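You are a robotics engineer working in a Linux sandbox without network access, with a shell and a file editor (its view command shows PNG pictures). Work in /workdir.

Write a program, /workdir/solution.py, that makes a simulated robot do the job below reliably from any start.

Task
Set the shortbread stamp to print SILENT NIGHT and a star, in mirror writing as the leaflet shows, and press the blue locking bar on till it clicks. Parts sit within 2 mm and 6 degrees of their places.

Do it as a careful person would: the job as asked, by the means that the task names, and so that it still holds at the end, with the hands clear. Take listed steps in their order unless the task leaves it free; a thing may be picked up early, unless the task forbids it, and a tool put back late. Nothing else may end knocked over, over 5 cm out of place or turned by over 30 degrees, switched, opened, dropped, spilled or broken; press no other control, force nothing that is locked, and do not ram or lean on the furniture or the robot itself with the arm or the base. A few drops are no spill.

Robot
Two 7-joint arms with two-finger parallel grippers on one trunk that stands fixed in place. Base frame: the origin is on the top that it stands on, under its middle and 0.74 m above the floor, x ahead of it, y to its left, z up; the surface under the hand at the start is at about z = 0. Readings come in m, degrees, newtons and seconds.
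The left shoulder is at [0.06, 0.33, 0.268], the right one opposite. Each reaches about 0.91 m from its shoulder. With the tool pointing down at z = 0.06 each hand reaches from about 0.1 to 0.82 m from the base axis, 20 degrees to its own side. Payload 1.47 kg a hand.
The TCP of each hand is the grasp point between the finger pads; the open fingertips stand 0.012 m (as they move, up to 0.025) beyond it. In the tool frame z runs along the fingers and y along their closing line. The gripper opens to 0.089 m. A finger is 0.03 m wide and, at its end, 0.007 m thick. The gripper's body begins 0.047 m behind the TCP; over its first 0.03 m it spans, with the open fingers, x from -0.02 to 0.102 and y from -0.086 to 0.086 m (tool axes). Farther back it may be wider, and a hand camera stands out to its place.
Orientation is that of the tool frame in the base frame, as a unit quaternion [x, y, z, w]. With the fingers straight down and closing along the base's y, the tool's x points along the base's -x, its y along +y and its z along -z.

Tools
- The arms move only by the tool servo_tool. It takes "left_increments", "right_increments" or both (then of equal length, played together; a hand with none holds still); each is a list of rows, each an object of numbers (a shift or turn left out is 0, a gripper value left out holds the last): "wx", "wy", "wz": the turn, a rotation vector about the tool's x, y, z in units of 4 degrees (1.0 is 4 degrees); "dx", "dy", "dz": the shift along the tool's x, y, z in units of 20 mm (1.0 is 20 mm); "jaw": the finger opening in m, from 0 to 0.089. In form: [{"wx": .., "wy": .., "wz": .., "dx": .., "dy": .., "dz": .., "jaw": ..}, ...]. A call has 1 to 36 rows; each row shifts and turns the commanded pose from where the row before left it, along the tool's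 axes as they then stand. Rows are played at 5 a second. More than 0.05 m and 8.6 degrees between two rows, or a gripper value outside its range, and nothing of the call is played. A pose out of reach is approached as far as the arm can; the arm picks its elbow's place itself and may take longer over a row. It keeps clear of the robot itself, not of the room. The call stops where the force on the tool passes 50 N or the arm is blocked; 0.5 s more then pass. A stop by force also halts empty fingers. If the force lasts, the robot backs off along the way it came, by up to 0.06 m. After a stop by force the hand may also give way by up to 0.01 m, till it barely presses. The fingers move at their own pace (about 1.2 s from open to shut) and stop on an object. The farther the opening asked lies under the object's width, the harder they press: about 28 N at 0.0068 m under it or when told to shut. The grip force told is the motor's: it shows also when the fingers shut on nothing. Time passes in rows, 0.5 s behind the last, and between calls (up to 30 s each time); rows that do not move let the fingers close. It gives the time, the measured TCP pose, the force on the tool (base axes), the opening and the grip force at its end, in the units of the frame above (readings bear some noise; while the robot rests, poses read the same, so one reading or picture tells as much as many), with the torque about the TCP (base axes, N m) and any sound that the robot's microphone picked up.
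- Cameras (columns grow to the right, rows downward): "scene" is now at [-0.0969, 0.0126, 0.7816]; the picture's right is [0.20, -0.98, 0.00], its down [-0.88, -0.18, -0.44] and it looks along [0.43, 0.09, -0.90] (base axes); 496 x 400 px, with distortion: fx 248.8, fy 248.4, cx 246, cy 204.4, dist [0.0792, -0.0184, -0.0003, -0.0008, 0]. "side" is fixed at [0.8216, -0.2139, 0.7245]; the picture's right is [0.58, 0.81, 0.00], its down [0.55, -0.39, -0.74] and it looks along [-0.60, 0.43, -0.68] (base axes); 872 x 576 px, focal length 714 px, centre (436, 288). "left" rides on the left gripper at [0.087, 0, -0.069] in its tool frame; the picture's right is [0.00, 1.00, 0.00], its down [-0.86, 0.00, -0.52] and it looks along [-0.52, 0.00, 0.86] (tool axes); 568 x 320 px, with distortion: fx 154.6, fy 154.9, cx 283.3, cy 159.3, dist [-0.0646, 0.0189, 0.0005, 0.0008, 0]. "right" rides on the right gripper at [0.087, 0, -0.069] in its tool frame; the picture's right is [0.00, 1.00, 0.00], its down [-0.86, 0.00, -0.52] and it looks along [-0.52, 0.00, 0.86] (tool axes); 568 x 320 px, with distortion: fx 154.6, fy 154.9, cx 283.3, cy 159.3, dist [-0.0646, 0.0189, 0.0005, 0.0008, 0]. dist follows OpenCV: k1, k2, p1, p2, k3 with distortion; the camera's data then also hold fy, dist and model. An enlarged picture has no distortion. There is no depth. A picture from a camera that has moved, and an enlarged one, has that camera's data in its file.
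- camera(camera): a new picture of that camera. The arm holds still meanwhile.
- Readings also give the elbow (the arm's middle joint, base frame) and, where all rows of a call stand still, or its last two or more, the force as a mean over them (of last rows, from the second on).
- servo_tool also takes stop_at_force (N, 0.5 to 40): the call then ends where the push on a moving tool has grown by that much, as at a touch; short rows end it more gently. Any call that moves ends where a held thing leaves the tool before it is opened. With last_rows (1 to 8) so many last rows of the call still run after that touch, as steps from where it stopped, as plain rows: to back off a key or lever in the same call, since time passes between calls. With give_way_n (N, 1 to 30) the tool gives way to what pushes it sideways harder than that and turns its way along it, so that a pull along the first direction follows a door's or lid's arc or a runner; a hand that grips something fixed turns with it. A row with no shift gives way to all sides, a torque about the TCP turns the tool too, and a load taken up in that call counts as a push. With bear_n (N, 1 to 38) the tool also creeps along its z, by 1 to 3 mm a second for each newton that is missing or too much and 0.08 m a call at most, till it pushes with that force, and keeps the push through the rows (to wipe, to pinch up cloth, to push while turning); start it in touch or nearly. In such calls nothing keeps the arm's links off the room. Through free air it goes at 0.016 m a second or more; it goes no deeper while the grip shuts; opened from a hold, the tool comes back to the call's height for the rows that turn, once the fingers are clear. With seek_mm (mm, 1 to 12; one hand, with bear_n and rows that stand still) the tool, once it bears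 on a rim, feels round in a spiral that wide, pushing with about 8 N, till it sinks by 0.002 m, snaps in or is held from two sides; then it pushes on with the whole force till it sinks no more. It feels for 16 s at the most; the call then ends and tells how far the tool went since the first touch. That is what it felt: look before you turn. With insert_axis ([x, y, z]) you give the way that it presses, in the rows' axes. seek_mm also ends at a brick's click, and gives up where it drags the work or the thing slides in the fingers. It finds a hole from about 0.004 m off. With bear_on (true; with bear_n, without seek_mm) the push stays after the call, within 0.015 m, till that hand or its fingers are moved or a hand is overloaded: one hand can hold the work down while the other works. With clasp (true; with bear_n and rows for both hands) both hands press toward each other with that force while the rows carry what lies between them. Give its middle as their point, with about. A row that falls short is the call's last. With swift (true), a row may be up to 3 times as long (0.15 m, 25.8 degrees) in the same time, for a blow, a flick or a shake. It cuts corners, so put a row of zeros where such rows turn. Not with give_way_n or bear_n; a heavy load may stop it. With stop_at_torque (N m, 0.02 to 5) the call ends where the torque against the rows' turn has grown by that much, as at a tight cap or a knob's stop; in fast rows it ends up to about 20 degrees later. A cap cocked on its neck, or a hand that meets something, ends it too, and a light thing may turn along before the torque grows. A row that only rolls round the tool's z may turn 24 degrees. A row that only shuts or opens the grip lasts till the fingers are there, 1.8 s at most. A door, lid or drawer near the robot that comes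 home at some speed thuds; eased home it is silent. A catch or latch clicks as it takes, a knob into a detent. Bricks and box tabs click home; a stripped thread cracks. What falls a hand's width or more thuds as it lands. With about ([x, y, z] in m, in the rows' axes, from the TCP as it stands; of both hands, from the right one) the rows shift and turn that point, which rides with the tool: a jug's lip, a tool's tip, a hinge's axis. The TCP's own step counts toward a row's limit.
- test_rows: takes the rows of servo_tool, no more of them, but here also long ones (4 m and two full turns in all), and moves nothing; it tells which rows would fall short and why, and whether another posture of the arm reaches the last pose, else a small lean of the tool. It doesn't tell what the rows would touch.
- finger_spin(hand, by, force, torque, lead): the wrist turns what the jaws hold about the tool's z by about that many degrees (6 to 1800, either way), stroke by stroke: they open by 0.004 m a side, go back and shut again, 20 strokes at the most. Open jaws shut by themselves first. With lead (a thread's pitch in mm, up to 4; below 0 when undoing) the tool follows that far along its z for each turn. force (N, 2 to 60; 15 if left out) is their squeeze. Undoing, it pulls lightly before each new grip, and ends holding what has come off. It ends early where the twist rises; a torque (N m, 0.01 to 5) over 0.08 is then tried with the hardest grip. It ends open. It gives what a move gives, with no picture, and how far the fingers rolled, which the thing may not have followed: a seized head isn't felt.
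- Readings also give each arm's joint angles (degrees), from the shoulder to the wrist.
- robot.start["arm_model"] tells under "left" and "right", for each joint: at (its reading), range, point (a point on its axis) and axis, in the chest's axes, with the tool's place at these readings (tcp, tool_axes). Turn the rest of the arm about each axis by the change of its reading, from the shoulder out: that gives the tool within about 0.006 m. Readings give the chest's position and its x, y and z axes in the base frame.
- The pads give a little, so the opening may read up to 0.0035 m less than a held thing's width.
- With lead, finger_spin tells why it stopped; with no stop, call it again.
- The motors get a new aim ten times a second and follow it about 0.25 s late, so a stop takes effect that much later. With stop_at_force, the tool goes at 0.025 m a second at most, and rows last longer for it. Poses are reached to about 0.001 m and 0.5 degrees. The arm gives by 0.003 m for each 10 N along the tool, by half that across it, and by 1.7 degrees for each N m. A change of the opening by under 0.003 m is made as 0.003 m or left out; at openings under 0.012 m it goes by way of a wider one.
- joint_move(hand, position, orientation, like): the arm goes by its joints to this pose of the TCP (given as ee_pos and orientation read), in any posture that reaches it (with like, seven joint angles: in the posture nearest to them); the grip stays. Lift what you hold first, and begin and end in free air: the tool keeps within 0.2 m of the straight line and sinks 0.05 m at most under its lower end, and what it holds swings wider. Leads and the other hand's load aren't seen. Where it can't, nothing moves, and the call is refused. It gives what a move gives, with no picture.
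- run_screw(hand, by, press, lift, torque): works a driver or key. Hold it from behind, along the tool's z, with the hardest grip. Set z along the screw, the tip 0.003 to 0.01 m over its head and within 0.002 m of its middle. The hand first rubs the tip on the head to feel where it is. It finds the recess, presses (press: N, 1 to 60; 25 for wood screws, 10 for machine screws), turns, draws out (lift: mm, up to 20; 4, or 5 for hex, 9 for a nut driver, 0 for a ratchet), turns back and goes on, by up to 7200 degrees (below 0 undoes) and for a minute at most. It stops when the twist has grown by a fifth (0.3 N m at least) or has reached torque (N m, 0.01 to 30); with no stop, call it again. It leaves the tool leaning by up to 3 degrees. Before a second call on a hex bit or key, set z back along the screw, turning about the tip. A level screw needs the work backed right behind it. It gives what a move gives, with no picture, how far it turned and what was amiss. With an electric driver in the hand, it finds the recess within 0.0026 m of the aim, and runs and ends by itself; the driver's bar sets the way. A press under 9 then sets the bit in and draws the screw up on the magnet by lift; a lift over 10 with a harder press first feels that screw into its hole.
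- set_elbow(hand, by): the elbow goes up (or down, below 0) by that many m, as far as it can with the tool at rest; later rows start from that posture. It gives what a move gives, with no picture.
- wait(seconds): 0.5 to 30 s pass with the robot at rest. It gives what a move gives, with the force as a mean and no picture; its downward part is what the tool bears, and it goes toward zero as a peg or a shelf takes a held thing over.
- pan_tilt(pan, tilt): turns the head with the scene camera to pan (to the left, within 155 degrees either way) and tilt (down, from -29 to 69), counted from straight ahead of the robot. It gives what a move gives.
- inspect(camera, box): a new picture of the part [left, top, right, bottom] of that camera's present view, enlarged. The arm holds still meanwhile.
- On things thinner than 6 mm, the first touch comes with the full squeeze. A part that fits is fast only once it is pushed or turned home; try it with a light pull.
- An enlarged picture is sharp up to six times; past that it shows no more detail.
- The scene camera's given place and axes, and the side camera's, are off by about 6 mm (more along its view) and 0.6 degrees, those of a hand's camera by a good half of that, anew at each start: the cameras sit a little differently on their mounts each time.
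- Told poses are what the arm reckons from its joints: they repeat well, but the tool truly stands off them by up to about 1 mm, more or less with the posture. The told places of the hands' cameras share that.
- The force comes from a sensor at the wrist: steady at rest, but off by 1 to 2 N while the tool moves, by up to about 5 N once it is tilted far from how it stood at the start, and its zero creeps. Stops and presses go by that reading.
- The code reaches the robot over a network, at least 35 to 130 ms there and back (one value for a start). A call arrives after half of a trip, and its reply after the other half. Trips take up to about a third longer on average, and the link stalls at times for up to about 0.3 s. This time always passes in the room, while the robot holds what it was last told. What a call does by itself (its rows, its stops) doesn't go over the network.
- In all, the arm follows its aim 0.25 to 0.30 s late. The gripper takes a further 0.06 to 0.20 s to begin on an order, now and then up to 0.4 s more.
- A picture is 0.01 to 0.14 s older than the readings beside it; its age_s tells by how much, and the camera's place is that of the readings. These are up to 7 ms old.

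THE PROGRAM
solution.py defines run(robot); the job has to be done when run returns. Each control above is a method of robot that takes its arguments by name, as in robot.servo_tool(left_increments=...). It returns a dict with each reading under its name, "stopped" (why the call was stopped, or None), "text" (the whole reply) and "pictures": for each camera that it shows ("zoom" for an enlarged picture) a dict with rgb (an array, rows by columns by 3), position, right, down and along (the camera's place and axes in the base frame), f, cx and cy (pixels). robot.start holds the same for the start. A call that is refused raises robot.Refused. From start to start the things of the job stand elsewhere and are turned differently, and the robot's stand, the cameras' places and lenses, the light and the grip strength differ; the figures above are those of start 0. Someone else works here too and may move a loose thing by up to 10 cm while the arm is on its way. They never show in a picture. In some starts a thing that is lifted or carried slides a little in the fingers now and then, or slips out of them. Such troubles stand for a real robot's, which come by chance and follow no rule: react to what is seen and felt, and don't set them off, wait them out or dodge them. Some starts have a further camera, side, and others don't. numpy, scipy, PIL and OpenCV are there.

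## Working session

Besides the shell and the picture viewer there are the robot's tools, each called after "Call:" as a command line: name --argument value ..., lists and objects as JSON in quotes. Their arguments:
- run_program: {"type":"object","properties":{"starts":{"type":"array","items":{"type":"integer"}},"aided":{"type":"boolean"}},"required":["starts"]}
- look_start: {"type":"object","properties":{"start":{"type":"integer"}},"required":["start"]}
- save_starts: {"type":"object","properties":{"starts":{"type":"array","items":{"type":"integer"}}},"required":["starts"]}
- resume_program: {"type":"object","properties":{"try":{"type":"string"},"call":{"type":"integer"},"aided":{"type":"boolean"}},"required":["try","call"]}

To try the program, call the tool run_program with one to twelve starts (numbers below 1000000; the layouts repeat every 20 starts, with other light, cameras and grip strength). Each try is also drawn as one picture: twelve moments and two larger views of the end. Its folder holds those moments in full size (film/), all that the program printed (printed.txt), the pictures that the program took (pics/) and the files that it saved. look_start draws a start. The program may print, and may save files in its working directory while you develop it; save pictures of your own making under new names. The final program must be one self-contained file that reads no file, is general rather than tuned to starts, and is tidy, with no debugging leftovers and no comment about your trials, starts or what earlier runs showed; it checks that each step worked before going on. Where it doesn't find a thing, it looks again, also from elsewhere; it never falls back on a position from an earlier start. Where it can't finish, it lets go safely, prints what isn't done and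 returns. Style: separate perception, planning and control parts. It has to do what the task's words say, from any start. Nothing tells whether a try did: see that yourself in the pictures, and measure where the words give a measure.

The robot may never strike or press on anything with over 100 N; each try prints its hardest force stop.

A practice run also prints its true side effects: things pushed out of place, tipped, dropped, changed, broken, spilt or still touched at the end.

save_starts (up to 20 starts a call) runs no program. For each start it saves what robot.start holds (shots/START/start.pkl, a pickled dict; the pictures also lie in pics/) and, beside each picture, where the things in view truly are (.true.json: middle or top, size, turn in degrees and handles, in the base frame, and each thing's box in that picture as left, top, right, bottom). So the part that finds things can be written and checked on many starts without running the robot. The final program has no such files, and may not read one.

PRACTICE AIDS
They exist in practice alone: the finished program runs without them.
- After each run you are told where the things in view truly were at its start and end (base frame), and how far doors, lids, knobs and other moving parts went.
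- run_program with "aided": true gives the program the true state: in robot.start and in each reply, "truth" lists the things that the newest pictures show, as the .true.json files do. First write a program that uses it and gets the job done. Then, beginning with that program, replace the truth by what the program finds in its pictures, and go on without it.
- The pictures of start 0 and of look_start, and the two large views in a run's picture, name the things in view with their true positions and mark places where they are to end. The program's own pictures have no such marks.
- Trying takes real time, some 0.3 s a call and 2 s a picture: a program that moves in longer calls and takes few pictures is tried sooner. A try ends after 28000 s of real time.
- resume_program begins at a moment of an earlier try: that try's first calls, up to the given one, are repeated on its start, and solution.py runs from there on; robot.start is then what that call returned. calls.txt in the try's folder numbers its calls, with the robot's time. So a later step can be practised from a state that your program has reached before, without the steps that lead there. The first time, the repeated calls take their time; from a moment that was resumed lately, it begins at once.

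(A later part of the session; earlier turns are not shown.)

```bash
cd /workdir; cat src/a_geometry.py src/b_robot.py src/c_parts.py
```

```text
import copy
import functools
import heapq
import itertools
import re
from dataclasses import dataclass, field, replace

import cv2
import numpy as np
from scipy import sparse
from scipy.optimize import least_squares
from scipy.spatial.transform import Rotation

# =============================================================================
# Geometry
# =============================================================================

MM = 0.001
X, Y, Z = np.eye(3)


def frame(pos=(0, 0, 0), rotvec_deg=(0, 0, 0)):
    """A pose as a 4 x 4 matrix."""
    pose = np.eye(4)
    pose[:3, :3] = Rotation.from_rotvec(np.asarray(rotvec_deg, float), degrees=True).as_matrix()
    pose[:3, 3] = pos
    return pose


def turned(axis, degrees):
    return frame(rotvec_deg=axis * degrees)


def from_axes(x, y, z, pos):
    pose = np.eye(4)
    pose[:3] = np.column_stack([x, y, z, pos])
    return pose


def inverse(pose):
    return np.linalg.inv(pose)


def apply(pose, points):
    return np.asarray(points) @ pose[:3, :3].T + pose[:3, 3]


def unit(v):
    return v / np.maximum(np.linalg.norm(v, axis=-1, keepdims=True), 1e-12)


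def rotvec(pose):
    """The turn of a pose as a rotation vector in degrees."""
    return Rotation.from_matrix(pose[:3, :3]).as_rotvec(degrees=True)


def wrap(degrees):
    return (degrees + 180.0) % 360.0 - 180.0


def tilt_of(pose):
    """Degrees between a pose's z axis and straight up."""
    return float(np.degrees(np.arccos(np.clip(pose[2, 2], -1, 1))))


def heading_of(pose):
    return float(np.degrees(np.arctan2(pose[1, 0], pose[0, 0])))


def distance(a, b):
    return float(np.linalg.norm(a[:3, 3] - b[:3, 3]))


def is_near(point, others, reach):
    return any(np.linalg.norm(point - other) < reach for other in others)


def angle_between(a, b):
    return float(np.linalg.norm(rotvec(inverse(a) @ b)))


def shifted(pose, by):
    return frame(by) @ pose


def swing(a, b):
    """The shortest turn that takes direction a to direction b."""
    axis = np.cross(a, b)
    return turned(unit(axis), np.degrees(np.arctan2(np.linalg.norm(axis), a @ b)))


def levelled(pose, z):
    """The upright pose at height z with this pose's place and heading."""
    return frame([*pose[:2, 3], z]) @ turned(Z, heading_of(pose))


@dataclass
class Boxes:
    """Boxes, each with a pose at its middle and three half sizes."""
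    poses: np.ndarray
    halves: np.ndarray

    @staticmethod
    def spanning(*corner_pairs):
        low, high = np.array(corner_pairs, float).reshape(-1, 2, 3).transpose(1, 0, 2)
        poses = np.tile(np.eye(4), (len(low), 1, 1))
        poses[:, :3, 3] = (low + high) / 2
        return Boxes(poses, np.abs(high - low) / 2)

    def __add__(self, other):
        return Boxes(np.concatenate([self.poses, other.poses]),
                     np.concatenate([self.halves, other.halves]))

    def at(self, pose):
        return Boxes(pose @ self.poses, self.halves)

    def grown(self, margin):
        return Boxes(self.poses, self.halves + margin)

    def corners(self):
        signs = np.array(list(itertools.product((-1, 1), repeat=3)))
        offsets = (signs * self.halves[:, None]) @ self.poses[:, :3, :3].transpose(0, 2, 1)
        return (offsets + self.poses[:, None, :3, 3]).reshape(-1, 3)

    def lowest(self):
        return self.corners()[:, 2].min()

    def local(self, points):
        """Points (n, 3) in the axes of every box: (boxes, n, 3)."""
        return (points[None] - self.poses[:, None, :3, 3]) @ self.poses[:, :3, :3]

    def distance_to(self, points):
        """Signed distance from each point to the nearest box."""
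        over = np.abs(self.local(points)) - self.halves[:, None]
        outside = np.linalg.norm(np.maximum(over, 0), axis=2)
        return (outside + np.minimum(over.max(axis=2), 0)).min(axis=0, initial=np.inf)

    def hide(self, eye, points):
        """Which points are hidden from the eye by a box."""
        start = self.local(eye[None])
        along = self.local(points) - start
        along[np.abs(along) < 1e-12] = 1e-12
        a, b = (-self.halves[:, None] - start) / along, (self.halves[:, None] - start) / along
        enter, leave = np.minimum(a, b).max(axis=2), np.maximum(a, b).min(axis=2)
        return ((enter < leave) & (enter < 1) & (leave > 0)).any(axis=0)

    def gap_to(self, other, enough=0.05):
        """A lower bound on the gap between two sets of boxes (negative: overlap)."""
        offset = other.poses[None, :, :3, 3] - self.poses[:, None, :3, 3]
        reach = (np.linalg.norm(self.halves, axis=1)[:, None]
                 + np.linalg.norm(other.halves, axis=1)[None])
        i, j = np.nonzero(np.linalg.norm(offset, axis=2) - reach < enough)
        if not len(i):
            return enough
        a, b = self.poses[i, :3, :3], other.poses[j, :3, :3]
        rows_a, rows_b = a.transpose(0, 2, 1), b.transpose(0, 2, 1)
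        crossed = unit(np.cross(rows_a[:, :, None], rows_b[:, None]).reshape(-1, 9, 3))
        axes = np.concatenate([rows_a, rows_b, crossed], axis=1)
        gaps = (np.abs(axes @ offset[i, j][:, :, None])
                - np.abs(axes @ a) @ self.halves[i][:, :, None]
                - np.abs(axes @ b) @ other.halves[j][:, :, None])[:, :, 0]
        gaps[np.linalg.norm(axes, axis=2) < 0.5] = -np.inf
        return min(enough, float(gaps.max(axis=1).min()))


NO_BOXES = Boxes.spanning()


def block(width, depth, low, high):
    """The corner pair of a box that is centred on the z axis; sizes in mm."""
    return np.array([[-width / 2, -depth / 2, low], [width / 2, depth / 2, high]]) * MM


# =============================================================================
# The robot's shape
# =============================================================================

TOOL_DOWN = turned(Y, 180)
CAMERA_IN_TOOL = frame((0.087, 0, -0.069)) @ turned(Y, -31.14) @ turned(Z, 90)
FINGER_HALF_WIDTH = 0.015
MOST_LEAN_BACK, MOST_WRIST_ROLL = 50, 165
HEAD_POST = np.array([[0.012 - 0.1 * z, 0, z, 0.05 if z < 0.1 else 0.035]
                      for z in np.arange(0.02, 0.8, 0.04)])
ROBOT_FEET = Boxes.spanning(block(100, 100, 0, 50) + 0.01 * X,
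                            *[block(width, width, 0, height) + (0.06, y, 0)
                              for y in (-0.33, 0.33) for width, height in ((124, 15), (100, 200))])


def finger_reach(gap):
    """How far the fingertips stand beyond the TCP at this opening."""
    return float(np.interp(gap, [0, 0.019, 0.03, 0.04, 0.06, 0.075, 0.089],
                           [0.0244, 0.0252, 0.0249, 0.0242, 0.0213, 0.0175, 0.0123]))


def finger_boxes(gap):
    tip, inner, w = finger_reach(gap), gap / 2, FINGER_HALF_WIDTH
    pairs = []
    for s in (-1, 1):
        pairs += [((-w, s * inner, tip - 0.04), (w, s * (inner + 0.007), tip)),
                  ((-0.008, s * inner, tip - 0.04), (0.008, s * (inner + 0.018), tip - 0.02)),
                  ((-0.016, s * inner, tip - 0.06), (0.016, s * (inner + 0.024), tip - 0.034))]
    return Boxes.spanning(*pairs)


def body_boxes(gap):
    """The gripper's body, its knuckles and the camera on its stalk."""
    knuckle = 0.058 + 0.32 * gap
    body = Boxes.spanning(((-0.02, -0.052, -0.085), (0.02, 0.052, -0.047)),
                          ((-0.008, -knuckle, -0.075), (0.008, knuckle, -0.035)),
                          ((-0.035, -0.05, -0.15), (0.035, 0.05, -0.085)),
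                          ((-0.058, -0.018, -0.125), (-0.02, 0.018, -0.078)))
    camera = Boxes.spanning(((-0.016, -0.016, -0.032), (0.016, 0.016, 0)),
                            ((-0.006, 0, -0.028), (0.006, 0.08, -0.012)))
    return body + camera.at(CAMERA_IN_TOOL)


class Chain:
    """Kinematics of one arm. Joint angles come in rows of seven, in degrees."""

    def __init__(self, model, chest):
        self.zero = np.array(model["at"], float)
        self.limits = np.array(model["range"], float)
        self.points = apply(chest, model["point"])
        self.axes = unit(np.array(model["axis"], float) @ chest[:3, :3].T)
        self.tool = chest @ from_axes(*np.array(model["tool_axes"], float), model["tcp"])
        self.shoulder = self.points[0]
        self.column = np.array([[*self.shoulder[:2], z, r] for z, r in
                                ((0.0, 0.065), (0.05, 0.05), (0.1, 0.05), (0.15, 0.05),
                                 (0.2, 0.06), (0.268, 0.075))])
        self.link_balls = self._cover_links()

    def _cover_links(self):
        """(link, centre, radius) of balls that cover the arm from the shoulder out."""
        shoulder, _, upper, elbow, wrist, _, flange = self.points
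        bend = wrist + self.axes[4] * ((elbow - wrist) @ self.axes[4]) * 0.65
        knee = flange - self.tool[:3, 2] * 0.085
        runs = ((1, shoulder, upper, 5, 0.06), (2, upper, elbow, 2, 0.07),
                (3, elbow, bend, 3, 0.065), (4, bend, wrist, 5, 0.048),
                (4, wrist - 0.035 * self.axes[5], wrist + 0.035 * self.axes[5], 2, 0.052),
                (5, knee, flange, 3, 0.045))
        return [(link, centre, radius) for link, a, b, count, radius in runs
                for centre in np.linspace(a, b, count)]

    def link_motions(self, joints):
        angles = np.radians(joints - self.zero)
        motions = np.tile(np.eye(4), (len(joints), 7, 1, 1))
        turns = Rotation.from_rotvec((angles[:, :, None] * self.axes).reshape(-1, 3))
        motions[:, :, :3, :3] = turns.as_matrix().reshape(-1, 7, 3, 3)
        motions[:, :, :3, 3] = self.points - (motions[:, :, :3, :3] @ self.points[:, :, None])[..., 0]
        for k in range(1, 7):
            motions[:, k] = motions[:, k - 1] @ motions[:, k]
        return motions

    def tools(self, joints):
        return self.link_motions(joints)[:, 6] @ self.tool

    def balls(self, joints):
        """Balls (postures, n, 4) that cover the arm: centre and radius."""
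        motions = self.link_motions(joints)
        return np.stack([np.column_stack([motions[:, link, :3, :3] @ centre + motions[:, link, :3, 3],
                                          np.full(len(joints), radius)])
                         for link, centre, radius in self.link_balls], axis=1)

    def postures(self, targets):
        """Elbow-up joint angles for tool poses, and whether each pose is reached."""
        targets = np.asarray(targets)
        outward = targets[:, :3, 3] - 0.24 * targets[:, :3, 2] - self.shoulder
        azimuth = np.degrees(np.arctan2(outward[:, 1], outward[:, 0]))
        camera_side = np.degrees(np.arctan2(-targets[:, 0, 1], targets[:, 1, 1])) + 180
        sense = np.sign(self.axes[0, 2])
        joints = np.tile([0.0, -5, 0, 135, 0, 50, 0], (len(targets), 1))
        joints[:, 0] = sense * azimuth
        joints[:, 6] = sense * wrap(azimuth - camera_side)
        free = [0, 1, 3, 4, 5, 6]
        for _ in range(25):
            motions = self.link_motions(joints)
            tools = motions[:, 6] @ self.tool
            turn = Rotation.from_matrix(targets[:, :3, :3] @ tools[:, :3, :3].transpose(0, 2, 1))
            error = np.hstack([targets[:, :3, 3] - tools[:, :3, 3], 0.3 * turn.as_rotvec()])
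            if np.abs(error).max() < 0.0005:
                break
            axes = (motions[:, :, :3, :3] @ self.axes[:, :, None])[..., 0]
            points = (motions[:, :, :3, :3] @ self.points[:, :, None])[..., 0] + motions[:, :, :3, 3]
            jac = np.concatenate([np.cross(axes, tools[:, None, :3, 3] - points), 0.3 * axes], 2)[:, free]
            step = np.linalg.solve(jac @ jac.transpose(0, 2, 1) + 2e-4 * np.eye(6), jac @ error[:, :, None])
            step = np.degrees(step[..., 0])
            joints[:, free] += step / np.maximum(1, np.abs(step).max(axis=1, keepdims=True) / 25)
            joints[:, :6] = np.clip(joints[:, :6], self.limits[:6, 0] + 4, self.limits[:6, 1] - 4)
        joints[:, 6] = wrap(joints[:, 6])
        natural = (joints[:, 1] > -MOST_LEAN_BACK) & (np.abs(joints[:, 6]) < MOST_WRIST_ROLL)
        return joints, natural & (np.abs(error).max(axis=1) < 0.002)


# =============================================================================
# The parts: sizes, letters and the edges that they show
# =============================================================================

BOARD_TOP, PLATE_TOP = 0.010, 0.025
LINES = ("SILENT", "NIGHT*")
POCKET_PITCH, ROW_OFFSET, POCKET_DEPTH = 0.028, 0.036, 0.005
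PEG_OFFSET, PEG_HEIGHT = 0.065, 0.012
HALF_TURN_ALIKE = "HINOS*"

# Centre lines of the letters in mm, in mirror writing as they are seen on the tiles.
STROKES = {
    "E": [[(-4.65, 5.9), (4.65, 5.9), (4.65, -5.9), (-4.65, -5.9)], [(4.65, 0), (-2.7, 0)]],
    "G": [[(-4.9, 3.55), (-2.9, 5.9), (2.45, 5.9), (4.9, 3.25), (4.9, -3.25), (2.45, -5.9),
           (-2.9, -5.9), (-4.9, -3.85), (-4.9, -0.6), (-1.1, -0.6)]],
    "H": [[(-4.9, 5.9), (-4.9, -5.9)], [(4.9, 5.9), (4.9, -5.9)], [(-4.9, 0), (4.9, 0)]],
    "I": [[(0, 5.9), (0, -5.9)], [(-2.1, 5.9), (2.1, 5.9)], [(-2.1, -5.9), (2.1, -5.9)]],
    "J": [[(-4.25, 5.9), (-4.25, -3.0), (-1.85, -5.9), (2.05, -5.9), (4.2, -3.4)]],
    "L": [[(4.65, 5.9), (4.65, -5.9), (-4.65, -5.9)]],
    "N": [[(-4.9, 5.9), (-4.9, -5.9), (4.9, 5.9), (4.9, -5.9)]],
    "O": [[(-4.9, 3.25), (-2.45, 5.9), (2.45, 5.9), (4.9, 3.25), (4.9, -3.25), (2.45, -5.9),
           (-2.45, -5.9), (-4.9, -3.25), (-4.9, 3.25)]],
    "S": [[(-4.9, 3.65), (-2.9, 5.9), (2.9, 5.9), (4.9, 3.9), (4.9, 2.15), (2.9, 0), (-2.9, 0),
           (-4.9, -2.15), (-4.9, -3.9), (-2.9, -5.9), (2.9, -5.9), (4.9, -3.65)]],
    "T": [[(-4.85, 5.9), (4.85, 5.9)], [(0, 5.9), (0, -5.9)]],
    "Y": [[(-4.9, 5.9), (0, 0), (4.9, 5.9)], [(0, 0), (0, -5.9)]],
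}
LETTERS = [*STROKES, "*"]


@dataclass
class Outline:
    """Sample points on the edges that a part shows in a picture, in the part's axes.

    An edge lies between the faces `top` and `side`. A dark edge is darker away from `side`,
    and its colour runs down the side by `relief`; the others are rounded by `relief`.
    """
    points: np.ndarray
    top: np.ndarray
    side: np.ndarray
    dark: np.ndarray
    relief: np.ndarray

    def __add__(self, other):
        return Outline(*map(np.concatenate, zip(vars(self).values(), vars(other).values())))

    def __getitem__(self, keep):
        return Outline(*(values[keep] for values in vars(self).values()))

    def moved(self, by):
        return replace(self, points=self.points + by)


@dataclass
class Shape:
    """A part's edges and the boxes that it fills."""
    outline: Outline
    solid: Boxes


def in_glare(shape):
    """A shape whose dark faces shine, so that their edges may be steps either way."""
    edges = shape.outline
    return Shape(replace(edges, dark=np.zeros_like(edges.dark), relief=edges.relief * ~edges.dark), shape.solid)


def joined(items):
    first, *rest = items
    return sum(rest, first)


def edge(a, b, top, side, step, dark=False, relief=0.0, trim=1.2 * MM):
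    length = np.linalg.norm(b - a)
    count = max(1, int(round((length - 2 * trim) / step)))
    part = (trim + (np.arange(count) + 0.5) / count * (length - 2 * trim)) / length
    ones = np.ones(count)
    return Outline(a + np.outer(part, b - a), np.outer(ones, top), np.outer(ones, side),
                   np.full(count, dark), relief * ones)


def rim(corners, level, step, **style):
    """The four level edges of a box at its low (0) or high (1) end."""
    (x0, y0, _), (x1, y1, _) = corners
    z = corners[level][2]
    ring = np.array([(x0, y0, z), (x1, y0, z), (x1, y1, z), (x0, y1, z)])
    return joined([edge(ring[k], ring[(k + 1) % 4], Z if level else -Z, side, step, **style)
                   for k, side in enumerate((-Y, X, Y, -X))])


def uprights(corners, step, **style):
    return joined([edge(np.array([corners[i][0], corners[j][1], corners[0][2]]),
                        np.array([corners[i][0], corners[j][1], corners[1][2]]),
                        X * (2 * i - 1), Y * (2 * j - 1), step, **style)
                   for i in (0, 1) for j in (0, 1)])


FLANGE, BODY = block(21.9, 23.9, 0, 5.7), block(17.6, 18.6, 5.7, 18.9)
LETTER_LEVEL, LETTER_CAP, TILE_MIDDLE = 21.95 * MM, 0.6 * MM, 10 * MM * Z
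LYING_TILT = 101
TILE_SOLID = Boxes.spanning(FLANGE, BODY, block(12, 14, 18.9, 22))


def stepped(base, top, step, relief, **base_style):
    """The shape of a small box that stands on a wide one."""
    edges = [rim(base, level, step, relief=relief, **base_style) for level in (0, 1)]
    edges += [uprights(base, step, relief=relief), uprights(top, step, relief=relief),
              rim(top[[0, 0]] * [(1, 1, 1), (-1, -1, 1)], 1, step), rim(top, 1, step, relief=relief)]
    return Shape(joined(edges), Boxes.spanning(base, top))


BLANK_TILE = stepped(FLANGE, BODY, MM, 0.45 * MM)


def letter_mask(letter):
    """A letter as a picture of 20 px a mm with its middle at (200, 200); rows go along y."""
    def pixels(points):
        return np.round((np.array(points) * 20 + 200) * 16).astype(np.int32)

    mask = np.zeros((401, 401), np.uint8)
    if letter == "*":
        angle, radius = np.arange(16) * np.pi / 8, np.tile([7.4, 4.0], 8)
        points = np.column_stack([radius * np.cos(angle), radius * np.sin(angle)])
        return cv2.fillPoly(mask, [pixels(points)], 255, shift=4)
    return cv2.polylines(mask, [pixels(line) for line in STROKES[letter]], False, 255, 44, shift=4)


def letter_outline(letter):
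    mask = letter_mask(letter)
    contours = cv2.findContours(mask, cv2.RETR_LIST, cv2.CHAIN_APPROX_NONE)[0]
    columns, rows = np.concatenate([contour[::14, 0] for contour in contours]).T
    down, right = np.gradient(cv2.GaussianBlur(mask.astype(np.float32), (0, 0), 3))
    ones = np.ones(len(rows))
    points = np.column_stack([(columns - 200) / 20 * MM, (rows - 200) / 20 * MM, LETTER_LEVEL * ones])
    outward = -unit(np.column_stack([right[rows, columns], down[rows, columns], 0 * ones]))
    return Outline(points, np.outer(ones, Z), outward, ones > 0, LETTER_CAP * ones)


LETTER_OUTLINES = {letter: letter_outline(letter) for letter in LETTERS}
TILE_SHAPES = {None: BLANK_TILE, **{letter: Shape(BLANK_TILE.outline + outline, BLANK_TILE.solid)
                                    for letter, outline in LETTER_OUTLINES.items()}}


@dataclass(frozen=True)
class Slot:
    """A pocket of the plate. The plate's y axis points to its red stripe, beside the top row."""
    row: int
    column: int

    @property
    def letter(self):
        return LINES[self.row][::-1][self.column]

    @property
    def mouth(self):
        return np.array([(self.column - 2.5) * POCKET_PITCH, (1 - 2 * self.row) * ROW_OFFSET, 0])

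    @property
    def seat(self):
        """The pose of a seated tile in the plate's axes."""
        return frame(self.mouth - POCKET_DEPTH * Z)

    @property
    def seats(self):
        """Every pose in which the tile prints right."""
        return [self.seat, self.seat @ turned(Z, 180)][:1 + (self.letter in HALF_TURN_ALIKE)]


SLOTS = [Slot(row, column) for row in range(2) for column in range(6)]
PEGS = [side * PEG_OFFSET * X for side in (-1, 1)]
STRIPE, STRIPE_MIDDLE = block(173.9, 5.85, 0, 0), 0.056 * Y
PLATE_BODY = block(189.9, 123.9, -15, 0)
PLATE_SOLID = Boxes.spanning(PLATE_BODY, *[block(7, 7, 0, PEG_HEIGHT / MM) + peg for peg in PEGS])


def plate_shape(filled=()):
    """The plate with the rims of its open pockets; the tiles in the others only hide things."""
    edges = [rim(PLATE_BODY, 1, 4 * MM, trim=7 * MM),
             rim(STRIPE + STRIPE_MIDDLE, 1, 3 * MM, dark=True)]
    edges += [rim(block(22.9, 24.85, 0, 0) + slot.mouth, 1, 3 * MM, dark=True)
              for slot in SLOTS if slot not in filled]
    return Shape(joined(edges), joined([PLATE_SOLID] + [TILE_SOLID.at(slot.seat) for slot in filled]))


BLADE, HANDLE = block(163.8, 50.8, 0, 3.7), block(79.5, 11.5, 3.7, 13.4)
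BAR = stepped(BLADE, HANDLE, 3 * MM, 0.4 * MM, trim=4 * MM)
BLADE_TOP = rim(BLADE, 1, MM, relief=0.4 * MM, trim=4 * MM)
BAR.outline += joined([BLADE_TOP[BLADE_TOP.side[:, 0] != 0]]
                      + [rim(block(7.9, 7.9, 3.7, 3.7) + peg, 1, MM, dark=True) for peg in PEGS])
BAR_SEATS = [frame((FLANGE[1, 2] - POCKET_DEPTH) * Z) @ turned(Z, turn) for turn in (0, 180)]


@dataclass(eq=False)
class Tile:
    """A loose tile: the pose of the middle of its foot, and its letter if that can be seen."""
    pose: np.ndarray
    letter: str = None

    @property
    def middle(self):
        return apply(self.pose, TILE_MIDDLE)

    @property
    def upright(self):
        return tilt_of(self.pose) < 1


TABLE = Boxes.spanning(((-1, -1, -0.1), (1, 1, 0)))
OVERHEAD_SHELF = Boxes.spanning(((0.455, -1, 0.615), (1, 1, 1.3)))
BACK_OF_THE_TABLE = Boxes.spanning(((0.65, -1, 0), (1, 1, 1.3)))
LEAFLET_LEAN, LEAFLET_LENGTH = 24.0, 0.30


def leaflet_box(offset=0.445, slope=0.0, low=-0.7, high=0.7):
    """The leaning leaflet whose foot is on the line x = offset + slope * y; by default, all that it may take up."""
    pose = frame((offset, 0, 0)) @ turned(Z, -np.degrees(np.arctan(slope))) @ turned(Y, LEAFLET_LEAN)
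    return Boxes.spanning(((0, low, 0), (0.1, high, LEAFLET_LENGTH))).at(pose)


@dataclass
class Scene:
    """What is known about the things on the table."""
    plate: np.ndarray = None
    bar: np.ndarray = None
    board: Boxes = field(default_factory=Boxes.spanning)
    leaflet: Boxes = field(default_factory=leaflet_box)
    clutter: Boxes = field(default_factory=Boxes.spanning)
    tiles: list = field(default_factory=list)
    filled: set = field(default_factory=set)
    locked: bool = False

    def open_slots(self):
        return [slot for slot in SLOTS if slot not in self.filled]

    def is_clear(self, slot, but):
        """Whether no other loose tile lies in the way of this slot."""
        shaft = Boxes.spanning(block(24, 26, 0, 45)).at(self.plate @ slot.seat)
        return all(shaft.gap_to(TILE_SOLID.at(tile.pose)) > 0 for tile in self.tiles if tile is not but)

    def stamp(self):
        return plate_shape(self.filled).solid.at(self.plate)

    def standing(self, but=None):
        """All that stands on the table or the board, but for one tile or the bar."""
        solids = [OVERHEAD_SHELF, BACK_OF_THE_TABLE, self.leaflet, self.clutter]
        solids += [TILE_SOLID.at(tile.pose) for tile in self.tiles if tile is not but]
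        solids += [] if self.plate is None else [self.stamp()]
        solids += [] if self.bar is None or self.bar is but else [BAR.solid.at(self.bar)]
        return joined(solids)

    def solids(self, but=None):
        return TABLE + self.board + self.standing(but)

    def level_under(self, point):
        """The height of the surface that bears a thing whose middle is at this point."""
        for solid, top in ((Boxes.spanning(PLATE_BODY).at(self.plate), PLATE_TOP), (self.board, BOARD_TOP)):
            if solid.distance_to(np.array([[*point[:2], top]]))[0] < 1.5 * MM:
                return top
        return 0.0
```

```bash
cd /workdir; cat src/f_planning.py
```

```text
# =============================================================================
# Planning: room to move, routes and viewpoints
# =============================================================================

ROW_SHIFT, ROW_TURN = 0.04, 8.0
TRAVEL_HEIGHT, ROOMY_X = 0.060, 0.31
BELOW_TRAVEL = Boxes.spanning(((-1, -1, -0.1), (1, 1, 0.044)))


def hand_pose(pos, yaw, pitch=0.0, roll=0.0):
    """The tool pointing down, turned by yaw; a pitch above 0 raises its camera."""
    return frame(pos) @ turned(Z, yaw) @ turned(X, roll) @ TOOL_DOWN @ turned(Y, pitch)


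def hand_angles(pose):
    """Yaw, roll and pitch of a tool pose."""
    return Rotation.from_matrix((pose @ TOOL_DOWN)[:3, :3]).as_euler("ZXY", degrees=True)


def yaws_near(yaw, step=30):
    """Yaws all round the circle, the nearest to this one first."""
    return sorted(range(0, 360, step), key=lambda other: abs(wrap(other - yaw)))


def backed(pose, by):
    return pose @ frame(-by * Z)


def raised(pose, gap, load=NO_BOXES):
    """A tool pose, lifted till the hand and its load are high enough to travel."""
    lowest = (finger_boxes(gap) + load + body_boxes(gap).grown(6 * MM)).at(pose).lowest()
    return shifted(pose, Z * max(0, TRAVEL_HEIGHT - lowest))


def hover(pose, gap, load=NO_BOXES):
    """The tool pose from which the hand looks at its work before it goes in."""
    return raised(backed(pose, 0.03), gap, load)


def sweep(start, end, shift=ROW_SHIFT):
    """Evenly spaced tool poses after start up to end."""
    first, last = hand_angles(start), hand_angles(end)
    change = wrap(last - first)
    span = np.hypot(change[0], change[2]) + abs(change[1])
    count = max(1, int(np.ceil(distance(start, end) / shift)), int(np.ceil(span / ROW_TURN)))
    poses = []
    for part in np.arange(1, count + 1) / count:
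        yaw, roll, pitch = first + part * change
        poses.append(hand_pose(start[:3, 3] + part * (end[:3, 3] - start[:3, 3]), yaw, pitch, roll))
    return poses


def viewpoint(target, reach, yaw, pitch=0.0, slant=28.0):
    """The tool pose whose camera has the target this far off, slant degrees off the fingers' line."""
    pose = hand_pose((0, 0, 0), yaw, pitch)
    sight = np.array([-np.sin(np.radians(slant)), 0, np.cos(np.radians(slant))])
    return shifted(pose, target - apply(pose, CAMERA_IN_TOOL[:3, 3] + reach * sight))


def close_viewpoints(target, yaw, earlier=()):
    """Tool poses for a close look at a target, from a side that differs from those of the earlier views."""
    for reach, pitch, turn in itertools.product((0.19, 0.25, 0.32), (0, -15, 20), yaws_near(yaw)):
        pose = viewpoint(target, reach, turn, pitch)
        sight = unit(apply(pose, CAMERA_IN_TOOL[:3, 3]) - target)
        if all(sight @ unit(view.eye - target) < np.cos(np.radians(32)) for view in earlier):
            yield pose


def overview_points(y, side):
    """Tool poses from which an arm's camera looks down from this y on its half of the board."""
    for height, x, turn in itertools.product((0.52, 0.46), (0.3, 0.35), (0, 15, -15)):
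        yield viewpoint(np.array([x, y, 0]), height, turn - side * 90, 18, 18)


def parking_pose(side):
    return hand_pose((0.28, side * 0.53, 0.25), -side * 90)


def stops_between(start, end, shoulder):
    """Tool poses at which a route may stop: over its two ends, out from the shoulder, and at roomy places."""
    for pose in (start, end):
        outward = (pose[:3, 3] - shoulder) * (1, 1, 0)
        if np.linalg.norm(outward) < 0.25:
            yield shifted(pose, 0.28 * unit(outward) - outward)
    for height in (0.16, 0.28):
        yield from (shifted(pose, Z * (height - pose[2, 3])) for pose in (start, end) if pose[2, 3] < height - 0.01)
        yield from (hand_pose((ROOMY_X, np.sign(shoulder[1]) * y, height), 180) for y in (-0.06, 0.12, 0.32))


def unwinding_postures(chain, start, end):
    """Postures with the upper arm upright, between which its twist can be undone while the hand stays put."""
    coupling = np.sign(chain.axes[0] @ chain.axes[2])
    azimuths = np.linspace(start[0] + coupling * start[2], end[0], 3) if abs(start[2]) > 30 else []
    postures = [[azimuth - coupling * twist, 0, twist, 108, 0, 72, roll]
                for azimuth in azimuths for twist, roll in ((start[2], start[6]), (0, end[6]))]
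    return np.clip(np.reshape(postures, (-1, 7)), chain.limits[:, 0] + 4, chain.limits[:, 1] - 4)


def balls_gap(a, b):
    apart = np.linalg.norm(a[..., :, None, :3] - b[:, :3], axis=-1)
    return (apart - a[..., :, None, 3] - b[:, 3]).min(axis=(-2, -1))


class Room:
    """Tells how much room one arm has among the things and the rest of the robot."""
    FINGER_MARGIN, BODY_MARGIN, ARM_MARGIN = 1.5 * MM, 6 * MM, 8 * MM
    COLUMN_MARGIN, OTHER_ARM_MARGIN = 10 * MM, 48 * MM
    JOINT_LEVERS = np.radians([0.45, 0.45, 0.3, 0.4, 0.15, 0.25, 0.1])

    def __init__(self, chain, things, other_arm, avoided=()):
        self.chain, self.things, self.avoided = chain, things, avoided
        self.others = np.vstack([HEAD_POST, other_arm + (0, 0, 0, self.OTHER_ARM_MARGIN)])
        self.robot = np.vstack([self.others, chain.column + (0, 0, 0, self.COLUMN_MARGIN)])

    def for_hand(self, pose, gap, load=NO_BOXES):
        """Room beyond the margins for the hand and what it carries; below 0: too tight."""
        near, body = (finger_boxes(gap) + load).at(pose), body_boxes(gap).at(pose)
        to_robot = ((near + body).distance_to(self.robot[:, :3]) - self.robot[:, 3]).min()
        return min(near.gap_to(self.things) - self.FINGER_MARGIN,
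                   body.gap_to(self.things) - self.BODY_MARGIN, to_robot - self.BODY_MARGIN)

    def for_links(self, joints):
        """Room beyond the margin for the arm's links in each posture."""
        balls = self.chain.balls(joints)
        flat = balls.reshape(-1, 4)
        to_things = (self.things.distance_to(flat[:, :3]) - flat[:, 3]).reshape(len(joints), -1)
        return np.minimum.reduce([to_things.min(axis=1), balls_gap(balls, self.others),
                                  balls_gap(balls[:, -5:], self.chain.column)]) - self.ARM_MARGIN

    def admits(self, poses, gap, load=NO_BOXES):
        if any(self.for_hand(pose, gap, load) < 0 for pose in poses):
            return False
        joints, reached = self.chain.postures(poses)
        return reached.all() and self.for_links(joints).min() >= 0

    def lets_in(self, pose, gap):
        """Whether the hand can come down to this pose from its hover."""
        if any(distance(pose, other) < 5 * MM and angle_between(pose, other) < 10 for other in self.avoided):
            return False
        near = backed(pose, 0.018)
        return self.admits([pose, backed(pose, 0.009), near, *sweep(near, hover(pose, gap), shift=0.015)], gap)

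    def lets_swing(self, start, end, gap, load):
        """Whether the arm is free to go from one posture straight to another."""
        joints = np.linspace(start, end, 2 + int(self.swing_length(start, end) / 0.012))
        links, tools = self.for_links(joints), self.chain.tools(joints)
        if links.min() < min(0, links[0] - MM) or not strays_little(tools):
            return False
        ends = min(self.for_hand(tool, gap, load) for tool in tools[[0, -1]])
        spare = min(12 * MM, 0.5 * ends, ends - MM)
        return all(self.for_hand(tool, gap, load) >= spare for tool in tools[1:-1])

    def swing_length(self, start, end):
        return float(np.linalg.norm((end - start) * self.JOINT_LEVERS))

    def route(self, joints, goal, stops, gap, load, barred):
        """The shortest list of (tool pose, posture) from these joints to the goal, by no barred leg; or None."""
        postures, reached = self.chain.postures([goal, *stops])
        postures = np.vstack([postures, unwinding_postures(self.chain, joints, postures[0])])
        poses = [goal, *stops, *self.chain.tools(postures)[len(reached):]]
        usable = self.for_links(postures) >= 0
        usable[:len(reached)] &= reached
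        unvisited = {k for k in np.flatnonzero(usable) if self.for_hand(poses[k], gap, load) >= 0}
        legs = []

        def branch(path, length):
            here = postures[path[-1]] if path else joints
            shunned = [end for start, end in barred if distance(start, self.chain.tools(here[None])[0]) < 0.015]
            for k in unvisited:
                if not any(np.allclose(end, poses[k], atol=0.01) for end in shunned):
                    so_far = length + self.swing_length(here, postures[k]) + 0.15
                    heapq.heappush(legs, (so_far + self.swing_length(postures[k], postures[0]), so_far, (*path, k)))

        branch((), 0.0)
        while legs and 0 in unvisited:
            _, length, path = heapq.heappop(legs)
            here = postures[path[-2]] if path[1:] else joints
            if path[-1] in unvisited and self.lets_swing(here, postures[path[-1]], gap, load):
                if path[-1] == 0:
                    return [(poses[k], postures[k]) for k in path]
                unvisited.remove(path[-1])
                branch(path, length)
        return None


def strays_little(tools):
    """Whether a swing keeps as near to its straight line as the robot demands."""
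    places = tools[:, :3, 3]
    straight = np.linspace(places[0], places[-1], len(places))
    return (np.linalg.norm(places - straight, axis=1).max() < 0.17
            and places[:, 2].min() > straight[:, 2].min() - 0.035)


# =============================================================================
# Planning: grips and moves
# =============================================================================

PITCH_RANGE, MOST_ROLL = (-33, 60), 42
STANDING_TILTS = (0, 10, 20, 30, 38)


@dataclass
class Grip:
    """The tool's pose in a part's axes, and the gap of the jaws on the part and on the way to it."""
    tool: np.ndarray
    width: float
    opening: float


SETTING_GRIPS = [Grip(hand_pose((0, 0, 0.033), yaw), 2 * BODY[1, 1], 0.029) for yaw in (0, 180)]
BAR_GRIPS = [Grip(hand_pose((0, 0, 0.0305), yaw), 2 * HANDLE[1, 1], 0.024) for yaw in (0, 180)]


def direct_move(room, hand, part, grips, plate, seats):
    """The grip and the seat with which one hold takes a part into the plate; or None."""
    def rolling(option):
        grip, seat = option
        roll = room.chain.postures([hand, part @ grip.tool, plate @ seat @ grip.tool])[0][:, 6]
        return np.abs(np.diff(roll)).sum() + 3 * np.maximum(np.abs(roll[1:]) - 120, 0).sum()

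    for grip, seat in sorted(itertools.product(grips, seats), key=rolling):
        if room.lets_in(part @ grip.tool, grip.opening) and room.lets_in(plate @ seat @ grip.tool, grip.opening):
            return grip, seat
    return None


def pad_area(tool, box, axis, margin):
    """How many square mm of a box's side a finger pad covers when it closes along this axis."""
    spans = [np.arange(low + MM / 2, high, MM) for low, high in box.T]
    spans[axis] = [0.0]
    x, _, z = apply(inverse(tool), np.stack(np.meshgrid(*spans), axis=-1).reshape(-1, 3)).T
    return int(((np.abs(x) < FINGER_HALF_WIDTH + margin) & (z < finger_reach(0.02) + margin)).sum())


def lean_cost(pitch):
    return (pitch / np.where(pitch > 0, 50, 30)) ** 2


def release_pose(grip, pitch):
    """The tool pose of this pitch that rests a held tile on the origin, or None if the hand is in the way."""
    pose = hand_pose((0, 0, 0), 0, pitch)
    tile = pose @ inverse(grip.tool)
    pose = shifted(pose, -np.append(apply(tile, TILE_MIDDLE)[:2], TILE_SOLID.at(tile).lowest()))
    free = PITCH_RANGE[0] <= pitch <= PITCH_RANGE[1] and finger_boxes(grip.opening).at(pose).lowest() > 2.5 * MM
    return pose if free else None


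@functools.cache
def turning_holds(tilts):
    """(cost, grip, release pose) for every hold on a tile's body or foot that can put it down with such a tilt."""
    holds, choices = [], ((1, 0), range(-180, 180, 15), range(-16, 17, 4), range(-6, 13, 3))
    for axis, pitch, across, deep in itertools.product(*choices):
        tool = hand_pose(TILE_MIDDLE, 90 * (1 - axis), pitch) @ frame((across * MM, 0, deep * MM - finger_reach(0.02)))
        box = FLANGE if pad_area(tool, FLANGE, axis, 1.5 * MM) else BODY
        area = pad_area(tool, box, axis, -MM)
        if area < 50:
            continue
        grips = [Grip(turned(Z, turn) @ tool, 2 * box[1, axis], 2 * box[1, axis] + 0.011) for turn in (0, 180)]
        for tilt in tilts:
            lean = pitch - np.copysign(tilt, pitch)
            release = release_pose(grips[0], lean)
            if release is not None:
                cost = 70 / min(area, 160) + (tilt / 28) ** 2 + lean_cost(lean)
                holds += [(cost, grip, release) for grip in grips]
    return holds


def free_spots(scene, tile):
    """Other places on the board for a tile, roomy and near ones first."""
    x, y = np.meshgrid(np.arange(0.18, 0.41, 0.01), np.arange(-0.55, 0.55, 0.01))
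    spots = np.column_stack([x.ravel(), y.ravel(), np.full(x.size, BOARD_TOP)])
    spots = spots[scene.board.grown(np.array([-0.035, -0.035, 0.01])).distance_to(spots) < 0]
    room = scene.standing(but=tile).distance_to(spots + 8 * MM * Z)
    cost = np.linalg.norm(spots - tile.middle, axis=1) + np.abs(spots[:, 0] - 0.3) - 8 * np.minimum(room, 0.05)
    taken = [tile.pose[:3, 3]] * tile.upright
    for k in np.argsort(cost):
        if room[k] > 0.024 and not is_near(spots[k], taken, 0.035):
            taken.append(spots[k])
            yield spots[k]


def setting_holds(rooms, scene, tile):
    """The (room, grip) pairs by which a tile can go into its next slot, or into any if it is unread."""
    slots = [slot for slot in scene.open_slots() if tile.letter in (slot.letter, None)]
    seats = [seat for slot in slots[:None if tile.letter is None else 1] for seat in slot.seats]
    return [(room, grip) for room, grip in itertools.product(rooms, SETTING_GRIPS)
            if any(room.lets_in(scene.plate @ seat @ grip.tool, grip.opening) for seat in seats)]


def is_handy(pose, holds):
    """Whether one of these holds can take a tile that stands at about this pose."""
    return any(room.admits([pose @ turned(Z, turn) @ grip.tool for turn in (-8, 8)], grip.opening)
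               and room.lets_in(pose @ grip.tool, grip.opening) for room, grip in holds)


def tiles_to_turn(scene, row):
    """Groups of tiles whose turning may let this row go on, the most promising group first.

    Spare letters stay where they are, so a tile that can't be read is taken only for want of a letter.
    """
    letters = [slot.letter for slot in row]
    known = [tile.letter for tile in scene.tiles]
    lacking = any(letters.count(letter) > known.count(letter) for letter in letters)
    needed = [tile for tile in scene.tiles if tile.letter in [slot.letter for slot in scene.open_slots()]]
    unread = [tile for tile in scene.tiles if tile.letter is None]
    wanted = [tile for tile in needed if tile.letter in letters] + unread * lacking
    on_plate = [tile for tile in needed + unread if scene.level_under(tile.middle) == PLATE_TOP]
    beside = [tile for tile in needed + unread if tile not in wanted
              and any(distance(tile.pose, other.pose) < 0.05 for other in wanted)]
    return on_plate, [t for t in wanted if not t.upright], [t for t in wanted if t.upright], beside


def possible_picks(room, pose, tilts):
    """The holds that can take a tile at this pose, as (grip, release pose), the best first."""
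    holds = turning_holds(tilts)
    picks = pose @ np.array([grip.tool for _, grip, _ in holds])
    pitch = np.degrees(np.arctan2(picks[:, 2, 0], -picks[:, 2, 2]))
    roll = np.degrees(np.arcsin(picks[:, 2, 1]))
    costs = np.array([cost for cost, _, _ in holds]) + lean_cost(pitch) + (roll / 30) ** 2
    possible = np.flatnonzero((pitch >= PITCH_RANGE[0]) & (pitch <= PITCH_RANGE[1]) & (np.abs(roll) < MOST_ROLL))
    for k in possible[np.argsort(costs[possible])]:
        _, grip, release = holds[k]
        if room.for_hand(picks[k], grip.opening) > 0.7 * MM and room.lets_in(picks[k], grip.opening):
            yield grip, release


def turning_move(room, tile, spots, next_holds):
    """The grip and the release pose that stand a tile at a spot, handy for one of the next holds; or None.

    A tile that is let go with a moderate tilt rocks onto its foot. If no hold can stand it up at once,
    it is laid on its side where one can.
    """
    def serves(spot):
        return all(any(is_handy(frame(spot) @ turned(Z, yaw), holds) for yaw in (0, 90))
                   for holds in (next_holds, [(room, grip) for grip in SETTING_GRIPS]))

    @functools.cache
    def good_spots():
        return list(itertools.islice(filter(serves, spots), 6))

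    def first_move(pose, tilts, tries, leads_on):
        for grip, release in itertools.islice(possible_picks(room, pose, tilts), tries):
            for spot, yaw in itertools.product(good_spots(), yaws_near(hand_angles(pose @ grip.tool)[0])):
                down = frame(spot) @ turned(Z, yaw) @ release
                if room.lets_in(down, grip.opening) and leads_on(down @ inverse(grip.tool)):
                    return grip, down
        return None

    def standing_move(pose):
        return first_move(pose, STANDING_TILTS, 12, lambda left: is_handy(levelled(left, BOARD_TOP), next_holds))

    def can_be_stood_up(lying):
        place = frame(lying[:3, 3])
        return all(standing_move(place @ turned(Z, askew) @ inverse(place) @ lying) for askew in (-6, 6))

    return standing_move(tile.pose) or first_move(tile.pose, (LYING_TILT,), 2, can_be_stood_up)
```

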